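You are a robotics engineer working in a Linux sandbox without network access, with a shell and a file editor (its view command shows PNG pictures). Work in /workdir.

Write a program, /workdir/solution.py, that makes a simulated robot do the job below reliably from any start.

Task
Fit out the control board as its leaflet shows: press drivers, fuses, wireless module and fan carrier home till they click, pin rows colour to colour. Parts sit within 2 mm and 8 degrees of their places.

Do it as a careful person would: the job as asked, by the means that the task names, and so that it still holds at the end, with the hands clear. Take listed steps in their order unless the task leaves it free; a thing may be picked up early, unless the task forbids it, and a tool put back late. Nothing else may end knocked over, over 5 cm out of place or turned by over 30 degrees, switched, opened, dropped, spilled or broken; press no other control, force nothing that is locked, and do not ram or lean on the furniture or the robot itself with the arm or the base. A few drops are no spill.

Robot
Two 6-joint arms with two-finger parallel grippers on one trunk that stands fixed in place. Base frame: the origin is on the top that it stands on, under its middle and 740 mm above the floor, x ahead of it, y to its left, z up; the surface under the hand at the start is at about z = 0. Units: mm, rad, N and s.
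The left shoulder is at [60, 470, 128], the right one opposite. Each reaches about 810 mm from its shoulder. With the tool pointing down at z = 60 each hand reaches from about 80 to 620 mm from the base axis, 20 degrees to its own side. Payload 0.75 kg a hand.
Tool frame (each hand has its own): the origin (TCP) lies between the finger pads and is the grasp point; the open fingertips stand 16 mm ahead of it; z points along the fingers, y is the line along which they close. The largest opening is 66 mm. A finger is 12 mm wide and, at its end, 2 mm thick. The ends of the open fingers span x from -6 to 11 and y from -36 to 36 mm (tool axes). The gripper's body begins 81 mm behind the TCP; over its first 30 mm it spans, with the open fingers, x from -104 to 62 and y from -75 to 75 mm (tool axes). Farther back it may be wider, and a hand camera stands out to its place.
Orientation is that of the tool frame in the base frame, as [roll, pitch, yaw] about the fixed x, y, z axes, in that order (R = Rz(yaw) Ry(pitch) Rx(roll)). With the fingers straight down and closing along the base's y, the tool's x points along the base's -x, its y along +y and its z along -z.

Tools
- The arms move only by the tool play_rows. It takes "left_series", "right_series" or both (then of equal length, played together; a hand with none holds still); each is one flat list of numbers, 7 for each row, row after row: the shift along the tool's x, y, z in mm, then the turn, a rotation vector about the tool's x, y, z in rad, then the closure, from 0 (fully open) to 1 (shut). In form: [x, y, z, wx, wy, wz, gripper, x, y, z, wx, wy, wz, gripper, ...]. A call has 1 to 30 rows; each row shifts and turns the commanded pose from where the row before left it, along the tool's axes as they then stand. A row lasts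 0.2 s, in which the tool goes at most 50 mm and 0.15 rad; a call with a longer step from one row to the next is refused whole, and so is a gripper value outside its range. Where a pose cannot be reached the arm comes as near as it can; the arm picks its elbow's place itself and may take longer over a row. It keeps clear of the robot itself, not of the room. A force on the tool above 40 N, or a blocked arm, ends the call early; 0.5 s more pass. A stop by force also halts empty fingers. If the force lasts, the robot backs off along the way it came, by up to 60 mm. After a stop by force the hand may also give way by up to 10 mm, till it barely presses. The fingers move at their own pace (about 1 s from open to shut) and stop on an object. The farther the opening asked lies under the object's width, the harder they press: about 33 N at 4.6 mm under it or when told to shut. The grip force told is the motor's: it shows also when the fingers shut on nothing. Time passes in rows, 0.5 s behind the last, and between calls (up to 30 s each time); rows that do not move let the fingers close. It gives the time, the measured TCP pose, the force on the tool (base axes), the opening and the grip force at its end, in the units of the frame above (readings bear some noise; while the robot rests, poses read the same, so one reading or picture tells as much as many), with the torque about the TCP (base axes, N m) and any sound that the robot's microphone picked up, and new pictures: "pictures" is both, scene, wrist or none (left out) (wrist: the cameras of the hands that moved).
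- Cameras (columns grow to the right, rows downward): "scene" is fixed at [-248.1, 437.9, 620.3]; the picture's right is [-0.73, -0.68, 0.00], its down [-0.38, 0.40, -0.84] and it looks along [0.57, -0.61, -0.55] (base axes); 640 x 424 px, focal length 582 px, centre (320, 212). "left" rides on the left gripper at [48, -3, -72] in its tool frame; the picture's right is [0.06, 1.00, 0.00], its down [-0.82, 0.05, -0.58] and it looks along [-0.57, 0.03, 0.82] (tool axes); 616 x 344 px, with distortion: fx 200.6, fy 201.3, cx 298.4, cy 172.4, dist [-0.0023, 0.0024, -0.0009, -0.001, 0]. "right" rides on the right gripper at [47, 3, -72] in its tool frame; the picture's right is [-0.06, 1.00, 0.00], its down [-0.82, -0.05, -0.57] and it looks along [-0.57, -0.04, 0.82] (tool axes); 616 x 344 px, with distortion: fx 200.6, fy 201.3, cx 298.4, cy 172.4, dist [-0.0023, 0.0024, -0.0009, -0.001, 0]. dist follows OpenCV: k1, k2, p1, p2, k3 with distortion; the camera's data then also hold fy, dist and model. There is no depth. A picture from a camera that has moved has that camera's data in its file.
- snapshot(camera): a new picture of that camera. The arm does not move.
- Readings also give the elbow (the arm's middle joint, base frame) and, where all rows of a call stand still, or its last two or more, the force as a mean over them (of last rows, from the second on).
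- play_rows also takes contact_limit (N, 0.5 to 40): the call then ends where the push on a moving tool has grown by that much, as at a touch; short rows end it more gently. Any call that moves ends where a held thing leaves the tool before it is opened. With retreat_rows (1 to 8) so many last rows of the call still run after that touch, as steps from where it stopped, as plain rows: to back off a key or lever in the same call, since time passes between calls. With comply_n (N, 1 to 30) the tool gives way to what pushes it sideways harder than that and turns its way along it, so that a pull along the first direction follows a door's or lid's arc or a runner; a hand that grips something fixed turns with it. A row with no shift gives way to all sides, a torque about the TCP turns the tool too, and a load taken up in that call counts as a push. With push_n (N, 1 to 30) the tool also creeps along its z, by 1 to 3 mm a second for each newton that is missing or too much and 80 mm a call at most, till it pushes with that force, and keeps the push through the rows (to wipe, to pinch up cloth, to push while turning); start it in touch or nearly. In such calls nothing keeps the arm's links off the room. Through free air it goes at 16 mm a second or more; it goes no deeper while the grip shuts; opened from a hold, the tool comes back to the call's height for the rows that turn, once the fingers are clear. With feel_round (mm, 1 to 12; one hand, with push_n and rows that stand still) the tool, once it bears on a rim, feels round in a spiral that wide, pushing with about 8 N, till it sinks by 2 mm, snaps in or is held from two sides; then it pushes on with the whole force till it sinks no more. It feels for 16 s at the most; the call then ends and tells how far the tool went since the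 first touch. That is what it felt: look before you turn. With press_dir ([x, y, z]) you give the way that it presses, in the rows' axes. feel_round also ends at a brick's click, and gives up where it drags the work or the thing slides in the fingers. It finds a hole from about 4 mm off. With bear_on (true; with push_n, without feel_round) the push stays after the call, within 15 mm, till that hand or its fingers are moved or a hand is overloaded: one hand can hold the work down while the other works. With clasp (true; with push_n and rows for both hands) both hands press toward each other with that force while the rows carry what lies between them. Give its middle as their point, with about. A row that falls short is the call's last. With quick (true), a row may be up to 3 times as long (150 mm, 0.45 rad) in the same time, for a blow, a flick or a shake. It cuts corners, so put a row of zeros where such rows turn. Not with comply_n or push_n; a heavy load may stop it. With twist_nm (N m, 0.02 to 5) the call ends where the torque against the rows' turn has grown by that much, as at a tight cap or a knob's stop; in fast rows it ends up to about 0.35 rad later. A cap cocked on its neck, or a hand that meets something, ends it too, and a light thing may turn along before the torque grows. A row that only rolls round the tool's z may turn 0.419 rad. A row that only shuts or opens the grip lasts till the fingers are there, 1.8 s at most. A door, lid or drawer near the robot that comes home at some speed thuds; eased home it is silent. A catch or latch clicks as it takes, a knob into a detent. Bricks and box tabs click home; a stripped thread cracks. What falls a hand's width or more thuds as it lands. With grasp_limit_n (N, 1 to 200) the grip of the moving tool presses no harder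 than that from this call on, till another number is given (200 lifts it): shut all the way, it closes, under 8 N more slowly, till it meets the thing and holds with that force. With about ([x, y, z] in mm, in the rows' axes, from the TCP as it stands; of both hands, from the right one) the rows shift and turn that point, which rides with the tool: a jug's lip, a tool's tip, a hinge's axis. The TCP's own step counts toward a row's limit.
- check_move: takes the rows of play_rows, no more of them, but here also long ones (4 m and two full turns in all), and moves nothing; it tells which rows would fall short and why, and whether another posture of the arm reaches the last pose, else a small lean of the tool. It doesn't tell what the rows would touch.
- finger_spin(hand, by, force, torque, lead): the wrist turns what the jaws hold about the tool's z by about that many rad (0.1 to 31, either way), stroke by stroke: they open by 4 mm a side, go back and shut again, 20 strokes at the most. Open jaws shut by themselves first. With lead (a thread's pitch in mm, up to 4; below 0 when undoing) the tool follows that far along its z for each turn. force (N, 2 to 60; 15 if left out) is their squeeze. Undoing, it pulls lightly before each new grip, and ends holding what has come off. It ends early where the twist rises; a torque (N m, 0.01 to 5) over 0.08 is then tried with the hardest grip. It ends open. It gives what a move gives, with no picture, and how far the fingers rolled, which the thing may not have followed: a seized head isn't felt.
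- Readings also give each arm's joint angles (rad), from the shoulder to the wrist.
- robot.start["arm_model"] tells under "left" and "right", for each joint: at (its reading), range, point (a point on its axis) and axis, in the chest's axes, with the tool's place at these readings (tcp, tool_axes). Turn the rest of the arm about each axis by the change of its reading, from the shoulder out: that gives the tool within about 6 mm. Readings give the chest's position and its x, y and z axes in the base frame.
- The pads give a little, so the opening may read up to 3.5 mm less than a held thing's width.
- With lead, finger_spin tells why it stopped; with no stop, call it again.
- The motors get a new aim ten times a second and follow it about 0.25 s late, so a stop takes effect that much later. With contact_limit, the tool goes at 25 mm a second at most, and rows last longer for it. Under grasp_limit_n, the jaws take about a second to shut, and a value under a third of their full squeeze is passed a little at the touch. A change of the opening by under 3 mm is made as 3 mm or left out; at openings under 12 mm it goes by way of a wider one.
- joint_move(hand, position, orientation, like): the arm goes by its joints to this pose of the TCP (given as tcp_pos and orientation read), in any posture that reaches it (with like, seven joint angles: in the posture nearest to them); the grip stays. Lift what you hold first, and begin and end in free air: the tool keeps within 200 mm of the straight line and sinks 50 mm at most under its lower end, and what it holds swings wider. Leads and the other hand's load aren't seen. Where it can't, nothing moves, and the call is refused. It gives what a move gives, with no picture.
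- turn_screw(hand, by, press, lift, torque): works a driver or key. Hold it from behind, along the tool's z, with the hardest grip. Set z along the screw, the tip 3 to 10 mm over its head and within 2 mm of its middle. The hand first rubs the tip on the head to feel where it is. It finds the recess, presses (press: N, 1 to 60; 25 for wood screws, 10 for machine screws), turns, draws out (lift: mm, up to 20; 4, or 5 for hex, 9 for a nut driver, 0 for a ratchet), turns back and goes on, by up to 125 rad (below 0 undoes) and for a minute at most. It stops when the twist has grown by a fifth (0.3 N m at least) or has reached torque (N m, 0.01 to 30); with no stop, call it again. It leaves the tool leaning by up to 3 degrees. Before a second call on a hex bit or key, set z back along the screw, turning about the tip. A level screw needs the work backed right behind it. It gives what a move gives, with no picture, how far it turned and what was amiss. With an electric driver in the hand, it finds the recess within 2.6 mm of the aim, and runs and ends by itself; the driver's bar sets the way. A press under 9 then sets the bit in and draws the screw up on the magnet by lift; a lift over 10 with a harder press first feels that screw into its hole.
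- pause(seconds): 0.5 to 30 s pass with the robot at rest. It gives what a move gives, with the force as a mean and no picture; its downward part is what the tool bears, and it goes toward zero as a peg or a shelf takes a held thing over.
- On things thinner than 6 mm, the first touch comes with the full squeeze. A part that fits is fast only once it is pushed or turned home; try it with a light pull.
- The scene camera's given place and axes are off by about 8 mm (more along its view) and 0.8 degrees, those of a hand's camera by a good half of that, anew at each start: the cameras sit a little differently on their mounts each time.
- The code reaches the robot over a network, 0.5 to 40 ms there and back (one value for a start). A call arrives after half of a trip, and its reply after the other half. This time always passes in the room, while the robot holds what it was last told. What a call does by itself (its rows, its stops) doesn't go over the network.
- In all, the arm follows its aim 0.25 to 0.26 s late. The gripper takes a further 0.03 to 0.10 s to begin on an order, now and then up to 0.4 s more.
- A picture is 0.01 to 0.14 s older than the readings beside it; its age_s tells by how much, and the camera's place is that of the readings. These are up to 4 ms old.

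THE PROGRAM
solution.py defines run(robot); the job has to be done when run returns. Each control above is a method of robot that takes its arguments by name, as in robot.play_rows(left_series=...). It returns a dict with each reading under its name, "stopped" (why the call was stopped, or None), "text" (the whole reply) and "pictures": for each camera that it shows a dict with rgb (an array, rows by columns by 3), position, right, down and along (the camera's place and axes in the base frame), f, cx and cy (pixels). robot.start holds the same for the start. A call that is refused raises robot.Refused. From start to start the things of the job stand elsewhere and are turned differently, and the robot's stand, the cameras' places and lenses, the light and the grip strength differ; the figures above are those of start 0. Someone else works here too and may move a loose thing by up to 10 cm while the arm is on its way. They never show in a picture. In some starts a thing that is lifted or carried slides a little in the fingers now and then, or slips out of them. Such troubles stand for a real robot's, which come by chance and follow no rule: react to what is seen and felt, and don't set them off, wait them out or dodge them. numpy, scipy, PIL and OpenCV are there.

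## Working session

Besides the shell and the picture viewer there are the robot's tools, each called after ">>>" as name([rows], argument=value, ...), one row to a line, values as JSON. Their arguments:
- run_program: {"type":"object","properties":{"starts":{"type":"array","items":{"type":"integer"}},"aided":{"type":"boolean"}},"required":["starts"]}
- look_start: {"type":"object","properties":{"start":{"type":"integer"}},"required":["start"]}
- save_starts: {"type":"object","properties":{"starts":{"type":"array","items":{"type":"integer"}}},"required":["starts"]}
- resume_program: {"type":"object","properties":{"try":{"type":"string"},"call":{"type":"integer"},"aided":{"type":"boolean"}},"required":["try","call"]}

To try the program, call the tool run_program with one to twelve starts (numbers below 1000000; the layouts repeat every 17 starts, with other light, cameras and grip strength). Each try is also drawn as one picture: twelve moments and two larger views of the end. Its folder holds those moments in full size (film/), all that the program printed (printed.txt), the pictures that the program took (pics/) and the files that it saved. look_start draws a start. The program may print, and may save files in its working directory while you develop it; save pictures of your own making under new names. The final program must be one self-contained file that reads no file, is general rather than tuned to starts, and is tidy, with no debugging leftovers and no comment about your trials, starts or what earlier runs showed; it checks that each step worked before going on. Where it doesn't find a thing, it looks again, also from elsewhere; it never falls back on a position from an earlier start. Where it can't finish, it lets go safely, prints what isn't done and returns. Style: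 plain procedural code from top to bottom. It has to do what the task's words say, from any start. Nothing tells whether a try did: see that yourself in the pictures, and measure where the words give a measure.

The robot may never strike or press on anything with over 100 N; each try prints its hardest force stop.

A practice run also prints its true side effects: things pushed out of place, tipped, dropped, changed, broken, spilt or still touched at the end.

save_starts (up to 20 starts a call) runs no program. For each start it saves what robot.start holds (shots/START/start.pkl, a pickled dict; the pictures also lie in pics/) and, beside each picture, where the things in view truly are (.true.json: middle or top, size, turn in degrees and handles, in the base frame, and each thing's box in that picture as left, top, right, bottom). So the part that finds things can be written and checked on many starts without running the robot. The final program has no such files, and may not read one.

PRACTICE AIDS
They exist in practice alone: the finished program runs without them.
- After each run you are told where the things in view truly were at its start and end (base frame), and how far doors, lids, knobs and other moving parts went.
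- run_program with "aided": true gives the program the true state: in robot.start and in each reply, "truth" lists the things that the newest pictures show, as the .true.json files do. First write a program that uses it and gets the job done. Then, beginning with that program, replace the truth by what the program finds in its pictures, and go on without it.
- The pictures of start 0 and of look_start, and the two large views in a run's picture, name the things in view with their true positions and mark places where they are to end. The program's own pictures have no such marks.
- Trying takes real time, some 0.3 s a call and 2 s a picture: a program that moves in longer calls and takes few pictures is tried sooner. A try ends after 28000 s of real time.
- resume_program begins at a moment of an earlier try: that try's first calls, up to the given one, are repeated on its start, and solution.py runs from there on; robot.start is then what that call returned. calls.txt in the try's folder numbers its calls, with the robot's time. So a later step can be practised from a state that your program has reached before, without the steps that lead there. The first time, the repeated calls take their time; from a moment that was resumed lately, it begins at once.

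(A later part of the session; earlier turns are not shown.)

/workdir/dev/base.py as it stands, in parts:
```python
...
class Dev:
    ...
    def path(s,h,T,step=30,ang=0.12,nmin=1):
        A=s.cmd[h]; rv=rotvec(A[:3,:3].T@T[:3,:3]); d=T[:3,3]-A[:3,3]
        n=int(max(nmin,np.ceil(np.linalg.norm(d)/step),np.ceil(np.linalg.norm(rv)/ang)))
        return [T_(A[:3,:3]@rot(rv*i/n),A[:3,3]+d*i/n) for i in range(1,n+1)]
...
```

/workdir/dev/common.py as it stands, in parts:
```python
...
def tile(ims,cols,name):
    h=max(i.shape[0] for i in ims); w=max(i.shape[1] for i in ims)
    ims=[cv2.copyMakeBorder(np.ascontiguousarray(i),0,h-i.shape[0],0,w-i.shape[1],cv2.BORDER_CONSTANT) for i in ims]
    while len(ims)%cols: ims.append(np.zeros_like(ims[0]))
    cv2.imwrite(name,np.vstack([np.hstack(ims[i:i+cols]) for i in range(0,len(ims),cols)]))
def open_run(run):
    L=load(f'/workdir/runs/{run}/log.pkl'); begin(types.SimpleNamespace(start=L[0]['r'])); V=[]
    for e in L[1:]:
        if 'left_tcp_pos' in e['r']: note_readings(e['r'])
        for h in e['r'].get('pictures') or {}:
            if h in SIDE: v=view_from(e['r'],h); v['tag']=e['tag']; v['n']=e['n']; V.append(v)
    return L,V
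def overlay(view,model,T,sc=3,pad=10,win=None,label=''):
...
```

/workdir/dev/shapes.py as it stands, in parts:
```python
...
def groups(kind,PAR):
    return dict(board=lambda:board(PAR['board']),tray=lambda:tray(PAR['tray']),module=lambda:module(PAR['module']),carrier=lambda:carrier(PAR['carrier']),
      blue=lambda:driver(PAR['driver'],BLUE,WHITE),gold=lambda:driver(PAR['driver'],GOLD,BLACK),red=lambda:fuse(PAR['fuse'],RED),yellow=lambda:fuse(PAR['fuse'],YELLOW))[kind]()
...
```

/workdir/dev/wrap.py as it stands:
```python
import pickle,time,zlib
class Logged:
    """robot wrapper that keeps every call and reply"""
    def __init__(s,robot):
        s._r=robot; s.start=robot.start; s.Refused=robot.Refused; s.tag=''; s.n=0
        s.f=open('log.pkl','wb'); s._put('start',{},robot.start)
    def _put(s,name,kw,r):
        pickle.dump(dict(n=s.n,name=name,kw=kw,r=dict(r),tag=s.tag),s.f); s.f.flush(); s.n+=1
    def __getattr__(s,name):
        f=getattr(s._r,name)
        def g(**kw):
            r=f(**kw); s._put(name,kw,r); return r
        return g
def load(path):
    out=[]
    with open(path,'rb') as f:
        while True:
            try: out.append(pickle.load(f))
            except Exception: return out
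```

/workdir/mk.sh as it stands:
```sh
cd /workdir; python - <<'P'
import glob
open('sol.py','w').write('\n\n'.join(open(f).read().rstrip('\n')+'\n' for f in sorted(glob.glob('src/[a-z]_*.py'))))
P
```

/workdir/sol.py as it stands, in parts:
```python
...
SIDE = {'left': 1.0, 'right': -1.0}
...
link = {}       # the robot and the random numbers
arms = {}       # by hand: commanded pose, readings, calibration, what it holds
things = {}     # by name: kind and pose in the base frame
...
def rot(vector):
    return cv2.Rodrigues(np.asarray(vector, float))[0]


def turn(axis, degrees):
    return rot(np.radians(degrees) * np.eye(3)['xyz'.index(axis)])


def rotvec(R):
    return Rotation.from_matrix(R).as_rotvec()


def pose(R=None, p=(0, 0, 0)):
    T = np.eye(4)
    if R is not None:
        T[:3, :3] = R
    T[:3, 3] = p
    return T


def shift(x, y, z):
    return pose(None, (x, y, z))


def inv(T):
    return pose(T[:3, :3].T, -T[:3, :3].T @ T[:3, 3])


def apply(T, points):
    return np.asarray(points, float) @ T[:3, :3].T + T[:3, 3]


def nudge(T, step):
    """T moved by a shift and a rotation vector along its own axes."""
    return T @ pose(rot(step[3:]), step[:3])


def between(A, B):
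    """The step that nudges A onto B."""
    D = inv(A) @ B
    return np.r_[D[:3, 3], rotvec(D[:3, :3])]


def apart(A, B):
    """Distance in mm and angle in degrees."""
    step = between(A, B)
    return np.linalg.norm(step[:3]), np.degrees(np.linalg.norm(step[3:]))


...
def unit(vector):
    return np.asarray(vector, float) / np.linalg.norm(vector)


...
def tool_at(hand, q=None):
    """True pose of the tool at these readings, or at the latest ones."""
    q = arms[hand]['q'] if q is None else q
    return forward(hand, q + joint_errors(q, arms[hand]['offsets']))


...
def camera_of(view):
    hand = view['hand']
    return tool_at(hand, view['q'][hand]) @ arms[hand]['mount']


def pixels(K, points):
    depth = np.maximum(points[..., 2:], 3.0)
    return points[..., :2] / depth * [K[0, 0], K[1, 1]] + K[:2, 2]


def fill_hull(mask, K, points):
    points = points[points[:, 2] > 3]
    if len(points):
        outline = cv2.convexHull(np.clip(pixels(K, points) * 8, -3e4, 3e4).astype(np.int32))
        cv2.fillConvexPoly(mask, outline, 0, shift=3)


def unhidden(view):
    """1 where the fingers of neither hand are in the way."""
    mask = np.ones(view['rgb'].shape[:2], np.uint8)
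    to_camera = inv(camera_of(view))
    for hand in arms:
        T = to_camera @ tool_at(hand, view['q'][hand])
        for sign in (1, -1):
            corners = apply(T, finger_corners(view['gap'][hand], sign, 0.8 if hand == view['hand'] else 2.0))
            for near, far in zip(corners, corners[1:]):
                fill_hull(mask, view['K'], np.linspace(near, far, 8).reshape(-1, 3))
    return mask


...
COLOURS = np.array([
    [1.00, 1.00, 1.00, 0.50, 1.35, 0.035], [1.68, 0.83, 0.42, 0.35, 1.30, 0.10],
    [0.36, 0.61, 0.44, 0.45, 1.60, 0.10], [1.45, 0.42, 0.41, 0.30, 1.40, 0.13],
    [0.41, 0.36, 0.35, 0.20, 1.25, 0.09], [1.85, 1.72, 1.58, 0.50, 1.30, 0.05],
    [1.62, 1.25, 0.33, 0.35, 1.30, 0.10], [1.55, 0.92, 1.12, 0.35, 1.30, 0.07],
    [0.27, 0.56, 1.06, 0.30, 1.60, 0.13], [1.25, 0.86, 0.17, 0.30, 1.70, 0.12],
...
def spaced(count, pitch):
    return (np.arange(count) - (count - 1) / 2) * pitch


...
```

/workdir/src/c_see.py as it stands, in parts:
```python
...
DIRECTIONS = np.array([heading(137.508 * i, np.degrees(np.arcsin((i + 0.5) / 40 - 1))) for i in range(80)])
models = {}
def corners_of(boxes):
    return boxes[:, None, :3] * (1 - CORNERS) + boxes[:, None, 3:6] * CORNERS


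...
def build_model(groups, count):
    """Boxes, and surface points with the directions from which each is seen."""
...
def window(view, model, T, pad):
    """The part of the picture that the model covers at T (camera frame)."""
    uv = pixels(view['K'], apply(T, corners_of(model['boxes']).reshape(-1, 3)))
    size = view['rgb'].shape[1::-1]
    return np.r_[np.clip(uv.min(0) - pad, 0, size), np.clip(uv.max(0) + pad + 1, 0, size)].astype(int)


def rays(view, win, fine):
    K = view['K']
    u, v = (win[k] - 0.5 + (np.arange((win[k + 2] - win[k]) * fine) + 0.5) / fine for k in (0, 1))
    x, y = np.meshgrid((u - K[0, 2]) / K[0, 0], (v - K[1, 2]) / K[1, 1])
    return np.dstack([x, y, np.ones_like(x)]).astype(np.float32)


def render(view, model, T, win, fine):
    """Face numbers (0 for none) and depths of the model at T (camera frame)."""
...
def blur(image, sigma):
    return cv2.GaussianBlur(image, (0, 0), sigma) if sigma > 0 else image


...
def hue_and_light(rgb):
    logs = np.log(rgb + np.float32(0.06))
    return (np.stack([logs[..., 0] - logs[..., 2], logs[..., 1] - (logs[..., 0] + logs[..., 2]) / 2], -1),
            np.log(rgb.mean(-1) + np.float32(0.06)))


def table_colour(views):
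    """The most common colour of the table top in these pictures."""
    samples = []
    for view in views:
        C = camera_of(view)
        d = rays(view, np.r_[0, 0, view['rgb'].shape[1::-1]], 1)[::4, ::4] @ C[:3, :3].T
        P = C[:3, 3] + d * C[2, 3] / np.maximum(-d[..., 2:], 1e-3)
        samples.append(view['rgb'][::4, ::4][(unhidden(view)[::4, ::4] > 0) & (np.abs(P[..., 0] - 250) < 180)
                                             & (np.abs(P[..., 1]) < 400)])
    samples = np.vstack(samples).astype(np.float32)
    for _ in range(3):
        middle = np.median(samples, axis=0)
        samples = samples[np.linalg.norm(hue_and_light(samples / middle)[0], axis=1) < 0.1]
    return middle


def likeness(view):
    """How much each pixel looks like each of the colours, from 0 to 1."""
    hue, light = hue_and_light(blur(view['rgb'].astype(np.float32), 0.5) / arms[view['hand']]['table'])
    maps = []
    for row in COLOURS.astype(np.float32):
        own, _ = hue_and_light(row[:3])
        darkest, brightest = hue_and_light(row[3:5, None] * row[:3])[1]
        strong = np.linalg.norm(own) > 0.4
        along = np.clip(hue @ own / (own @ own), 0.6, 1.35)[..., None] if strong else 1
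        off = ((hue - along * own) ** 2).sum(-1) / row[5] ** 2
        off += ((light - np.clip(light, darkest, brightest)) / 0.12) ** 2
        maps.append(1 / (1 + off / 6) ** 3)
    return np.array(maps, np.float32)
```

View /workdir/v/a.png

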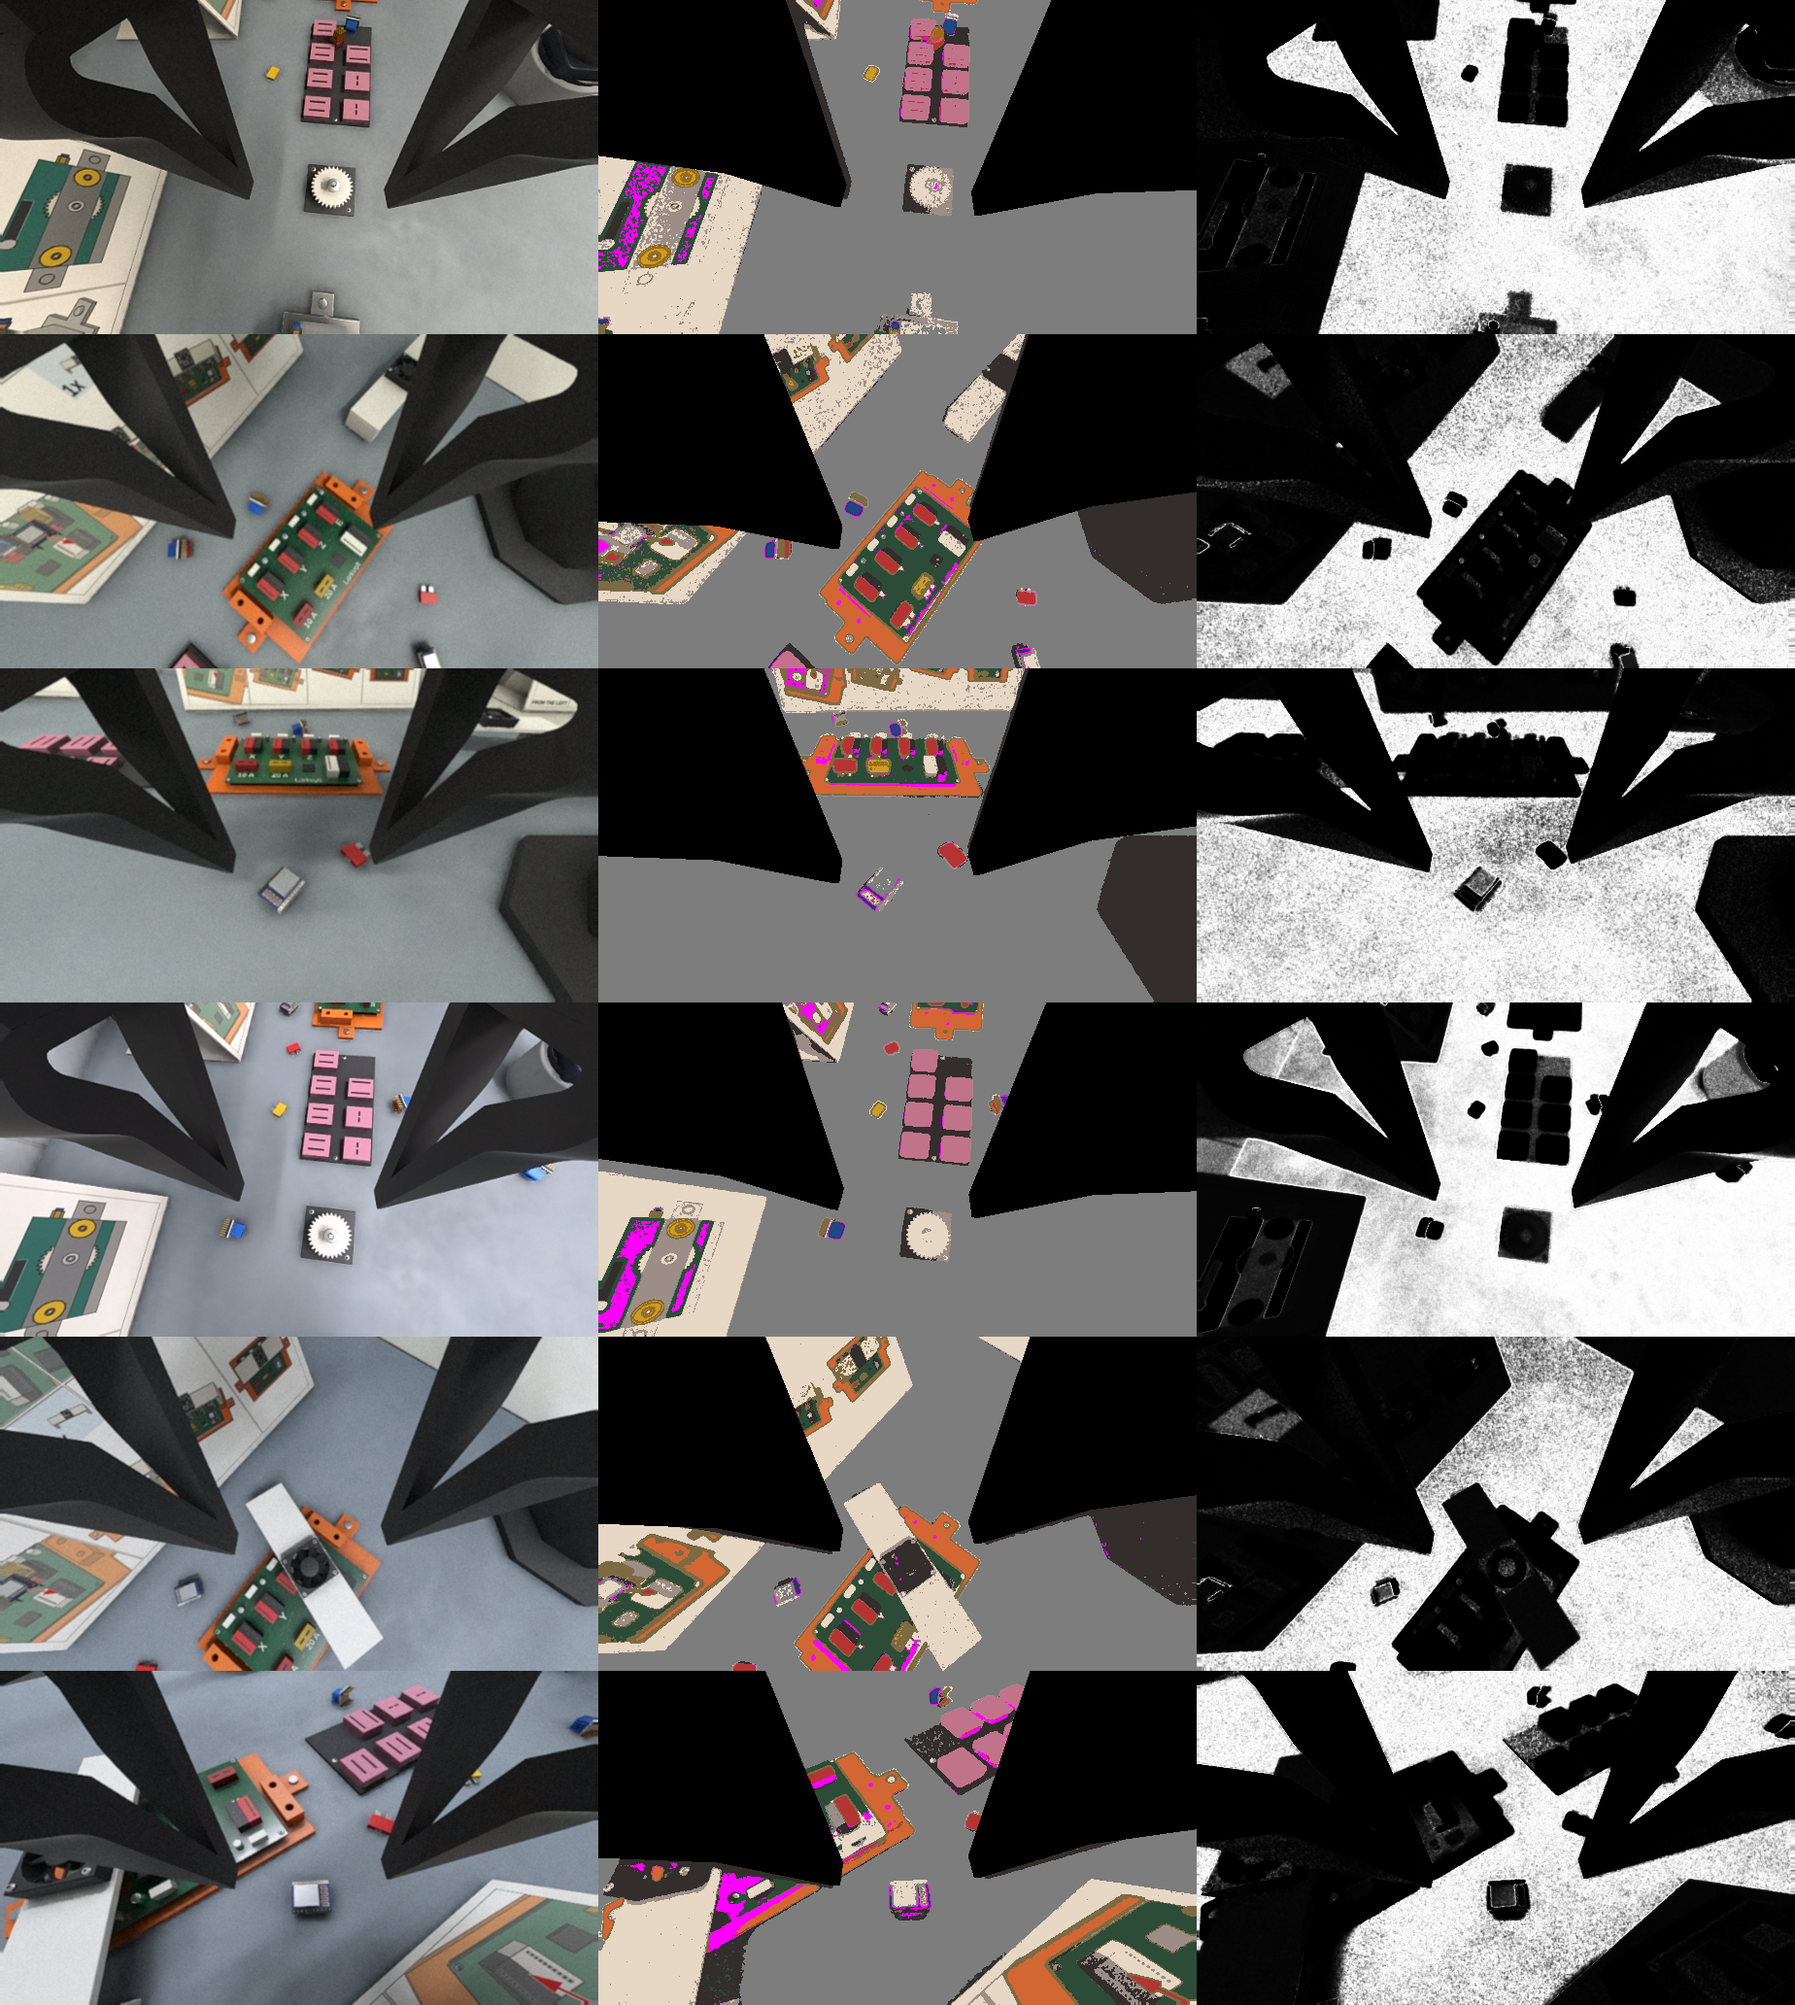

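```bash
cd /workdir; python - <<'E'
s=open('src/c_see.py').read()
s=s.replace('''def likeness(view):
    """How much each pixel looks like each of the colours, from 0 to 1."""
    hue, light = hue_and_light(blur(view['rgb'].astype(np.float32), 0.5) / arms[view['hand']]['table'])
    maps = []
    for row in COLOURS.astype(np.float32):
        own, _ = hue_and_light(row[:3])
        darkest, brightest = hue_and_light(row[3:5, None] * row[:3])[1]
        strong = np.linalg.norm(own) > 0.4
        along = np.clip(hue @ own / (own @ own), 0.6, 1.35)[..., None] if strong else 1
        off = ((hue - along * own) ** 2).sum(-1) / row[5] ** 2
        off += ((light - np.clip(light, darkest, brightest)) / 0.12) ** 2
        maps.append(1 / (1 + off / 6) ** 3)
    return np.array(maps, np.float32)
''','''def cut(image, win):
    return image[win[1]:win[3], win[0]:win[2]]


def likeness(view, win):
    """How much each pixel looks like each of the colours, from 0 to 1."""
    rgb = blur(cut(view['rgb'], win).astype(np.float32), 0.5) / arms[view['hand']]['table']
    hue, light = hue_and_light(rgb)
    u, v = cv2.split(hue)
    maps = []
    for row in COLOURS.astype(np.float32):
        own = hue_and_light(row[:3])[0]
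        darkest, brightest = hue_and_light(row[3:5, None] * row[:3])[1]
        along = np.clip((u * own[0] + v * own[1]) / (own @ own), 0.6, 1.35) if own @ own > 0.16 else 1
        off = ((u - along * own[0]) ** 2 + (v - along * own[1]) ** 2) / row[5] ** 2
        off = 1 + (off + ((light - np.clip(light, darkest, brightest)) / 0.12) ** 2) / 6
        maps.append(1 / (off * off * off))
    return np.array(maps, np.float32)


def whole(view):
    return np.r_[0, 0, view['rgb'].shape[1::-1]]


def model_of(name):
    return models[things[name]['kind']]


def backdrop(view, win, known):
    """Colours and depths of the known things, the table being all else."""
    colour, depth = np.full((win[3] - win[1], win[2] - win[0]), TABLE), np.float32(1e4)
    for name in known:
        face, near = render(view, model_of(name), inv(camera_of(view)) @ things[name]['pose'], win, 1)
        colour = np.where(near < depth, model_of(name)['boxes'][(face - 1) // 3, 6].astype(int), colour)
        depth = np.minimum(depth, near)
    return colour, depth


def clue_from(view, win, known=()):
    """For each colour, how much better it explains each pixel than the known things do."""
    like, (colour, _) = likeness(view, win), backdrop(view, win, known)
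    usual = np.zeros(colour.shape, np.float32)
    for k in np.unique(colour):
        near = cv2.dilate((colour == k).astype(np.uint8), np.ones((5, 5), np.uint8))
        usual = np.maximum(usual, like[k] * near)
    free = cut(unhidden(view), win).astype(np.float32)
    free[[0, -1]] = free[:, [0, -1]] = 0
    maps = ((1 - usual) * (1.2 * like + 0.2 - 0.5 * like.max(0)) - 0.9 * usual * (1 - like)) * free
    maps[TABLE] = (usual - 1) * free
    K = view['K'] - np.c_[np.zeros((3, 2)), [win[0], win[1], 0]]
    return dict(K=K, to_camera=inv(camera_of(view)), free=free, maps={0: maps}, usual=usual, like=like)


def clues_around(views, point, radius, known):
    """Clues from those pictures that show this place."""
    clues, ball = [], dict(boxes=np.r_[[-radius] * 3, [radius] * 3][None])
    for view in views:
        middle = apply(inv(camera_of(view)), point)
        win = window(view, ball, shift(*middle), 0)
        if middle[2] > 30 and min(win[2:] - win[:2]) > 12:
            clues.append(clue_from(view, win, known))
    return clues
''').replace("d = rays(view, np.r_[0, 0, view['rgb'].shape[1::-1]], 1)","d = rays(view, whole(view), 1)")
open('src/c_see.py','w').write(s)
E
cat > src/d_fit.py <<'E'
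# ---------------------------------------------------------------- finding a pose by its colours

def softened(clue, soft):
    if soft not in clue['maps']:
        maps = np.array([blur(each, soft) for each in clue['maps'][0]])
        maps[:, [0, -1]] = maps[:, :, [0, -1]] = 0
        clue['maps'][soft] = maps
    return clue['maps'][soft]


def rate(clues, model, poses, soft=0, stride=1, share=False):
    """Sum of the clues over the pixels that the model covers at each pose.

    With share, also the number of those pixels that are in view."""
    points, normals = model['points'][::stride], model['normals'][::stride]
    total, count = np.zeros(len(poses)), np.zeros(len(poses))
    for clue, first in itertools.product(clues, range(0, len(poses), 400)):
        maps = softened(clue, soft)
        height, width = maps.shape[1:]
        T = clue['to_camera'] @ poses[first:first + 400]
        eye = -np.einsum('nji,nj->ni', T[:, :3, :3], T[:, :3, 3]).astype(np.float32)
        P = (clue['K'] @ T[:, :3]).astype(np.float32)
        u, v, z = (P[:, k, :3] @ points.T + P[:, k, 3:] for k in range(3))
        z = 1 / np.maximum(z, 20)
        u, v = np.clip(u * z, 0, width - 1), np.clip(v * z, 0, height - 1)
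        area = model['seen'][((eye - model['middle']) @ DIRECTIONS.T).argmax(1), ::stride]
        area = area * np.maximum(eye @ normals.T - (points * normals).sum(1), 0) * z * z * z
        rows = v + (model['colours'][::stride] * height).astype(np.float32)
        value = cv2.remap(maps.reshape(-1, width), u, rows, cv2.INTER_LINEAR)
        scale = stride * clue['K'][0, 0] ** 2
        total[first:first + 400] += (area * value).sum(1) * scale
        if share:
            count[first:first + 400] += (area * cv2.remap(clue['free'], u, v, cv2.INTER_LINEAR)).sum(1) * scale
    return (total, count) if share else total


def varied(T, middle, frame, steps):
    """T shifted and turned about the model's middle by each step, given in frame."""
    poses = np.tile(np.eye(4), (len(steps), 1, 1))
    poses[:, :3, :3] = Rotation.from_rotvec(np.radians(steps[:, 3:]) @ frame.T).as_matrix() @ T[:3, :3]
    poses[:, :3, 3] = apply(T, middle) + steps[:, :3] @ frame.T - poses[:, :3, :3] @ middle
    return poses


def climb(clues, model, T, spread, softs, frame=np.eye(3), trust=None):
    """Improve a pose by drawing ever closer around the best draws; trust weighs each pose."""
    mean, shape = np.zeros(6), np.eye(6)
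    for soft in softs:
        draws = mean + link['random'].standard_normal((120, 6)) @ np.linalg.cholesky(shape).T
        poses = varied(T, model['middle'], frame, draws * spread)
        score = rate(clues, model, poses, soft, 2 if soft > 1 else 1)
        score += 0.01 * np.abs(score.max()) * ((trust(poses) if trust else 0) - 0.3 * (draws ** 2).sum(1))
        best = draws[np.argsort(-score)[:15]]
        shape = 0.3 * shape + 0.7 * ((best - mean).T @ (best - mean)) / len(best) + 1e-4 * np.eye(6)
        mean = best[:10].mean(0)
    return varied(T, model['middle'], frame, mean[None] * spread)[0]


def distinct(poses, scores, count, distance, angle):
    """The best poses that differ from each other."""
    chosen = []
    for T in poses[np.argsort(-scores)[:400]]:
        if len(chosen) < count and all((np.array(apart(T, U)) > [distance, angle]).any() for U in chosen):
            chosen.append(T)
    return chosen


def spread_out(model, rests, xs, ys, yaw_step):
    """The model resting in each way at each place, turned all round."""
    turns = np.array([turn('z', yaw) @ R for R in rests for yaw in np.arange(0, 360, yaw_step)])
    places = np.array(list(itertools.product(xs, ys, [0.0])))
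    poses = np.tile(np.eye(4), (len(turns), len(places), 1, 1))
    poses[..., :3, :3] = turns[:, None]
    poses[..., :3, 3] = places - (turns @ model['middle'])[:, None]
    poses[..., 2, 3] = -(turns[:, 2] @ corners_of(model['boxes']).reshape(-1, 3).T).min(1)[:, None]
    return poses.reshape(-1, 4, 4)


# ---------------------------------------------------------------- refining a pose by its edges

def shrink(image, fine):
    return cv2.resize(image, (image.shape[1] // fine, image.shape[0] // fine), interpolation=cv2.INTER_AREA)


def painted(seen, group, free, fine):
    """The groups of faces in the colours that suit the picture best, before what lies around."""
    def mean(image):
        image = cv2.resize(image, group.shape[::-1], interpolation=cv2.INTER_NEAREST).reshape(-1, 3)
        return np.stack([np.bincount(group.ravel(), image[:, k] * weight) for k in range(3)], 1) / count

    weight = cv2.resize(free, group.shape[::-1], interpolation=cv2.INTER_NEAREST).ravel()
    count = np.bincount(group.ravel(), weight)[:, None] + 1e-3
    outside = shrink((group == 0).astype(np.float32), fine)
    clear = ((blur(outside, 1.1) > 0.97) * free + np.float32(1e-6))[..., None]
    around = np.dstack([seen * clear, clear])
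    around = blur(around, 2.0) + 1e-3 * cv2.blur(cv2.blur(around, (15, 15)), (15, 15))
    around = around[..., :3] / around[..., 3:]
    colours = mean(seen).astype(np.float32)
    for _ in range(4):
        colours[0], used = 0, colours
        drawn = blur(shrink(colours[group], fine) + around * outside[..., None], 0.7)
        colours = np.clip(colours + 1.2 * mean(np.clip(seen - drawn, -40, 40)), 0, 255).astype(np.float32)
    return drawn, used, around


def edge_terms(view, model, T, soft, free):
    """Rows of the least squares problem for a step of the model at T (camera frame)."""
    win, fine = window(view, model, T, 6), 2
    if min(win[2:] - win[:2]) < 8:
        return np.zeros((1, 6)), np.ones(1), None
    face, depth = render(view, model, T, win, fine)
    seen, free = cut(view['rgb'], win).astype(np.float32), cut(free, win).astype(np.float32)
    drawn, colours, around = painted(seen, model['group'][face], free, fine)
    miss, drawn = (blur(a, soft) - 0.9 * blur(a, 2.5 + 2 * soft) for a in ((seen - drawn) * free[..., None], drawn))
    du, dv = cv2.Sobel(drawn, -1, 1, 0, ksize=1) / 2, cv2.Sobel(drawn, -1, 0, 1, ksize=1) / 2
    steep = (du * du + dv * dv).sum(2)
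    depth = cv2.erode(depth[1::2, 1::2].copy(), np.ones((int(2 * soft + 3) * 2 + 1,) * 2, np.uint8))
    allowed = (8 / (1 + soft)) ** 2 + blur(steep, 1 + soft) * (0.5 + soft) ** 2
    weight = free * (depth < 5e3) / (1 + blur((miss * miss).sum(2), 1 + soft) / allowed)
    use = (weight > 0.02) & (steep > 2 / (1 + soft) ** 2)
    ray, z, root = rays(view, win, 1)[use], depth[use][:, None], np.sqrt(weight[use])[:, None]
    gu, gv = du[use] * view['K'][0, 0] * root / z, dv[use] * view['K'][1, 1] * root / z
    slope = np.stack([gu, gv, -gu * ray[:, :1] - gv * ray[:, 1:2]], -1) @ T[:3, :3]
    J = -np.concatenate([slope, np.cross(apply(inv(T), ray * z)[:, None], slope)], -1)
    return J.reshape(-1, 6), (miss[use] * root).ravel(), dict(win=win, use=use, root=root, colours=colours, around=around)


def clear_of(view, names):
    """1 where neither fingers nor these things are seen."""
    mask = unhidden(view)
    for name in names:
        T = inv(camera_of(view)) @ things[name]['pose']
        for corners in corners_of(model_of(name)['boxes'] + np.r_[[-1.2] * 3, [1.2] * 3, 0]):
            fill_hull(mask, view['K'], apply(T, corners))
    return mask


def refine(views, model, T, softs=(1.5, 0.7, 0.7, 0, 0, 0), leeway=(8, 8, 8, 20, 20, 20), masks=None):
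    """The pose, held within leeway (mm and degrees, model axes), whose edges suit the pictures best.

    The last picture tells the place; the other cameras may stand a little beside their readings."""
    def stiffness(sigma):
        return np.diag(1 / (np.array(sigma) * np.r_[[1.0] * 3, [np.pi / 180] * 3]) ** 2)

    first, n = T, len(views)
    masks = masks or [unhidden(view) for view in views]
    loose = [stiffness([0.8] * 3 + [0.4] * 3)] * (n - 1) + [stiffness([0.02] * 6)]
    cameras, offsets = [inv(camera_of(view)) for view in views], np.zeros((n, 6))
    for soft in softs:
        A, b = np.zeros((n + 1, 6, n + 1, 6)), np.zeros((n + 1, 6))
        A[n, :, n], b[n] = stiffness(leeway), stiffness(leeway) @ between(T, first)
        for i, view in enumerate(views):
            J, miss, _ = edge_terms(view, model, cameras[i] @ nudge(T, offsets[i]), soft, masks[i])
            noise = 8 * (1 + soft) ** 2 * (miss @ miss + 50) / max(len(miss), 1)
            for j, k in itertools.product((i, n), repeat=2):
                A[j, :, k] += J.T @ J / noise + (loose[i] if j == k == i else 0)
            b[[i, n]] += 1.2 * J.T @ miss / noise
            b[i] -= loose[i] @ offsets[i]
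        step = np.linalg.solve(A.reshape(6 * n + 6, -1), b.ravel()).reshape(-1, 6)
        T, offsets = nudge(T, step[n]), offsets + step[:n]
    return T


# ---------------------------------------------------------------- calibration

def calibrate_mount(hand, views):
    """Shift the camera on its mount till the open fingers' outline lies on that in the pictures."""
    grey = blur(np.mean([view['rgb'].mean(2) for view in views], 0).astype(np.float32), 0.7)
    K, to_camera, half = views[0]['K'], inv(arms[hand]['mount']), views[0]['gap'][hand] / 2
    points, normals = [], []
    for sign in (1, -1):
        edges = [([8.9, 0, 16], [1.8, 0, 16], -1), ([-0.42, 0.2, 14], [-15.9, 4.5, -29], -1),
                 ([10.8, 2.15, 14], [16.7, 15.65, -16], 1)]
        for a, b, outward in edges:
            line = (np.linspace(a, b, 16) + [0, half, 0]) * [1, sign, 1]
            along = unit(np.diff(pixels(K, apply(to_camera, line[[0, -1]])), axis=0)[0])
            points.append(line)
            normals.append(np.tile(outward * sign * np.array([along[1], -along[0]]), (16, 1)))
    points, normals, best = np.vstack(points), np.vstack(normals), np.zeros(3)
    for pitch, count, reach, image in ((0.8, 29, 2.0, np.log(grey + 20)), (0.25, 13, 1.2, grey), (0.06, 11, 1.0, grey)):
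        shifts = best + np.array(list(itertools.product(spaced(count, pitch), repeat=3))) * [1, 1, 2]
        uv = pixels(K, apply(to_camera, points - shifts[:, None]))
        outer, inner = (cv2.remap(image, (uv + side * normals).astype(np.float32), None, cv2.INTER_CUBIC,
                                  borderMode=cv2.BORDER_REPLICATE) for side in (reach, -reach))
        best = shifts[(outer - inner).sum(1).argmax()]
    arms[hand]['mount'] = arms[hand]['first mount'] = shift(*best) @ arms[hand]['mount']


def sighting(view, name, T, mask):
    """Points of a fixed thing at T and their pixels, or None where too little of it is seen."""
    model, T = model_of(name), inv(camera_of(view)) @ T
    points = model['points'][model['normals'][:, 2] > 0.5].astype(float)
    uv = pixels(view['K'], apply(T, points))
    shown = cv2.remap(mask, uv[None].astype(np.float32), None, cv2.INTER_NEAREST)[0] > 0
    if shown.mean() < 0.4:
        return None
    pick = np.nonzero(shown)[0][::shown.sum() // 20]
    return dict(name=name, hand=view['hand'], q=view['q'][view['hand']], K=view['K'], points=points[pick], uv=uv[pick])


def calibrate_arms(sightings):
    """Joint offsets, camera turns and places of the fixed things that suit all sightings."""
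    names = sorted({seen['name'] for seen in sightings})
    tip = shift(5, 0, 16)

    def adopt(x):
        for i, arm in enumerate(arms.values()):
            arm['offsets'] = x[9 * i:9 * i + 6]
            arm['mount'] = tip @ pose(rot(x[9 * i + 6:9 * i + 9])) @ inv(tip) @ arm['first mount']
        for name, (px, py, yaw) in zip(names, x[18:].reshape(-1, 3)):
            things[name]['pose'] = pose(rot([0, 0, yaw]), [px, py, 0])

    def misses(x):
        adopt(x)
        rows = [x[:18] / np.tile([0.03] * 6 + [0.007] * 3, 2)]
        for seen in sightings:
            T = inv(tool_at(seen['hand'], seen['q']) @ arms[seen['hand']]['mount']) @ things[seen['name']]['pose']
            miss = (pixels(seen['K'], apply(T, seen['points'])) - seen['uv']).ravel()
            seen['miss'] = np.sqrt(np.mean(miss ** 2))
            rows.append(miss * 0.6 / np.sqrt(1 + seen['miss'] / 1.5))
        return np.concatenate(rows)

    start = [np.r_[arm['offsets'], 0, 0, 0] for arm in arms.values()]
    start += [np.r_[things[name]['pose'][:2, 3], rotvec(things[name]['pose'][:3, :3])[2]] for name in names]
    misses(least_squares(misses, np.concatenate(start), method='lm', xtol=1e-5).x)
E
sh mk.sh; cat > dev/t4.py <<'E'
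from common import *
import shapes
PAR=pickle.load(open('/workdir/dev/par.pkl','rb')) if os.path.exists('/workdir/dev/par.pkl') else shapes.PAR
t=time.time()
for k in ('board','tray'): models[k]=build_model(shapes.groups(k,PAR),5000)
print('models',time.time()-t,[len(m['points']) for m in models.values()])
ims=[]
for run in sys.argv[1:]:
    L,V=open_run(run); t=time.time()
    S=[v for v in V if v['tag'] in('survey','board','tray')]
    for h in SIDE:
        own=[v for v in S if v['hand']==h]; m0=arms[h]['mount']; calibrate_mount(h,own); arms[h]['table']=table_colour(own); print(h,arms[h]['mount'][:3,3]-m0[:3,3],end=' ')
    print(time.time()-t); clues=[clue_from(v,whole(v)) for v in S]; print('clues',time.time()-t); sights=[]
    for name in('board','tray'):
        m=models[name]; cl=[c for c,v in zip(clues,S) if v['tag']=='survey']
        P=spread_out(m,[np.eye(3)],np.arange(150,470,20),np.arange(-340,300,20),20); sc=rate(cl,m,P,8,16)
        c=[climb(cl,m,T,[10,10,.1,.1,.1,10],[6,6,4,4]) for T in distinct(P,sc,3,40,45)]; sc=rate(cl,m,np.array(c),3); T0=c[sc.argmax()]
        things[name]=dict(kind=name,pose=T0); print(name,T0[:3,3],np.degrees(rotvec(T0[:3,:3])),sc,time.time()-t)
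        for v,cu in zip(S,clues):
            mask=unhidden(v)
            if sighting(v,name,T0,mask) is None: continue
            T=climb([cu],m,T0,[12,12,8,2,2,4],[6,6,4,4,2,2,2,1]); T=refine([v],m,T); a,b=rate([cu],m,T[None],share=True)
            s=sighting(v,name,T,mask)
            if s and a/b>0.3: s['q_']=(a/b)[0]; s['n']=v['n']; s['view']=v; s['T']=inv(camera_of(v))@T; sights.append(s)
    print('fits',time.time()-t); calibrate_arms(sights); print('cal',time.time()-t)
    print(' '.join('%s%s%d:%.2f/%.1f'%(s['hand'][0],s['name'][0],s['n'],s['q_'],s['miss']) for s in sights))
    for h in SIDE: print(h,np.degrees(arms[h]['offsets']),np.degrees(between(arms[h]['first mount'],arms[h]['mount'])[3:]))
    pickle.dump((arms,things,sights),open(f'/workdir/dev/cal_{run}.pkl','wb'))
    if not ims: ims=[overlay(s['view'],models[s['name']],s['T'],2,label='%d %.1f'%(s['n'],s['miss']))[:330,:440] for s in sights]
tile(ims[:6]+ims[-6:],4,'/workdir/v/a.png')
E
python dev/t4.py 008_start14 007_start0
```

```text
models 4.2057044506073 [2348, 3570]
left [1.85 4.06 1.1 ] right [ 2.15 -1.98  3.44] 0.5449802875518799
clues 1.0387983322143555
board [ 285.5  -222.12    0.05] [-0.05 -0.05 -0.94] [25847.07 18074.   25242.97] 2.3918514251708984
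tray [285.21  13.11   0.  ] [ 0.11  0.03 -0.33] [14678.98 11880.45 14593.93] 5.930501937866211
fits 7.6696412563323975
cal 8.020843267440796
rb9:0.54/0.2 rb10:0.55/0.2 rb11:0.56/0.2 rb13:0.41/1.2 lb16:0.47/0.7 lb17:0.59/0.5 rb26:0.59/0.3 rb27:0.48/0.7 rb28:0.55/1.2 rb29:0.57/0.5 lt2:0.61/0.4 lt3:0.54/0.5 lt6:0.54/0.3 rt8:0.52/0.8 lt15:0.54/0.6 lt16:0.56/1.1 lt17:0.56/0.8 lt18:0.57/0.6 rt26:0.38/0.6 rt27:0.46/0.3
left [ 0.04 -0.83  0.67  1.76 -0.47  1.53] [-0.26  0.42  0.06]
right [-0.47 -0.37  0.27  0.34  1.68 -1.7 ] [-0.29  0.29  0.05]
left [-1.97 -2.46 17.34] right [ 0.8  -1.73  5.06] 0.5537331104278564
clues 1.1210944652557373
board [ 283.06 -175.7     0.05] [-0.02 -0.11 -3.08] [22203.36 14387.46 22122.04] 2.216080665588379
tray [296.38  64.38  -0.03] [ 0.04 -0.01 -2.52] [13006.1  10266.11 10148.5 ] 5.098124265670776
fits 7.041300535202026
cal 7.485972166061401
rb9:0.58/0.2 rb10:0.54/0.3 rb11:0.54/0.2 rb13:0.40/1.0 lb16:0.47/0.4 rb38:0.61/0.4 rb39:0.48/0.8 rb40:0.52/1.1 rb41:0.57/0.7 lt2:0.60/0.3 lt3:0.56/0.4 lt5:0.56/0.8 lt6:0.53/0.5 rt8:0.53/0.5 lt15:0.56/0.7 lt16:0.58/1.0 lt17:0.58/1.0 lt18:0.60/0.4 rt38:0.41/0.4 rt39:0.48/0.4
left [-1.83 -1.53  1.42  5.25 -1.02 -2.22] [-0.23  0.31  0.28]
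right [-0.13  0.05  0.19 -0.08 -0.22 -3.37] [-0.78  0.51  0.06]
```

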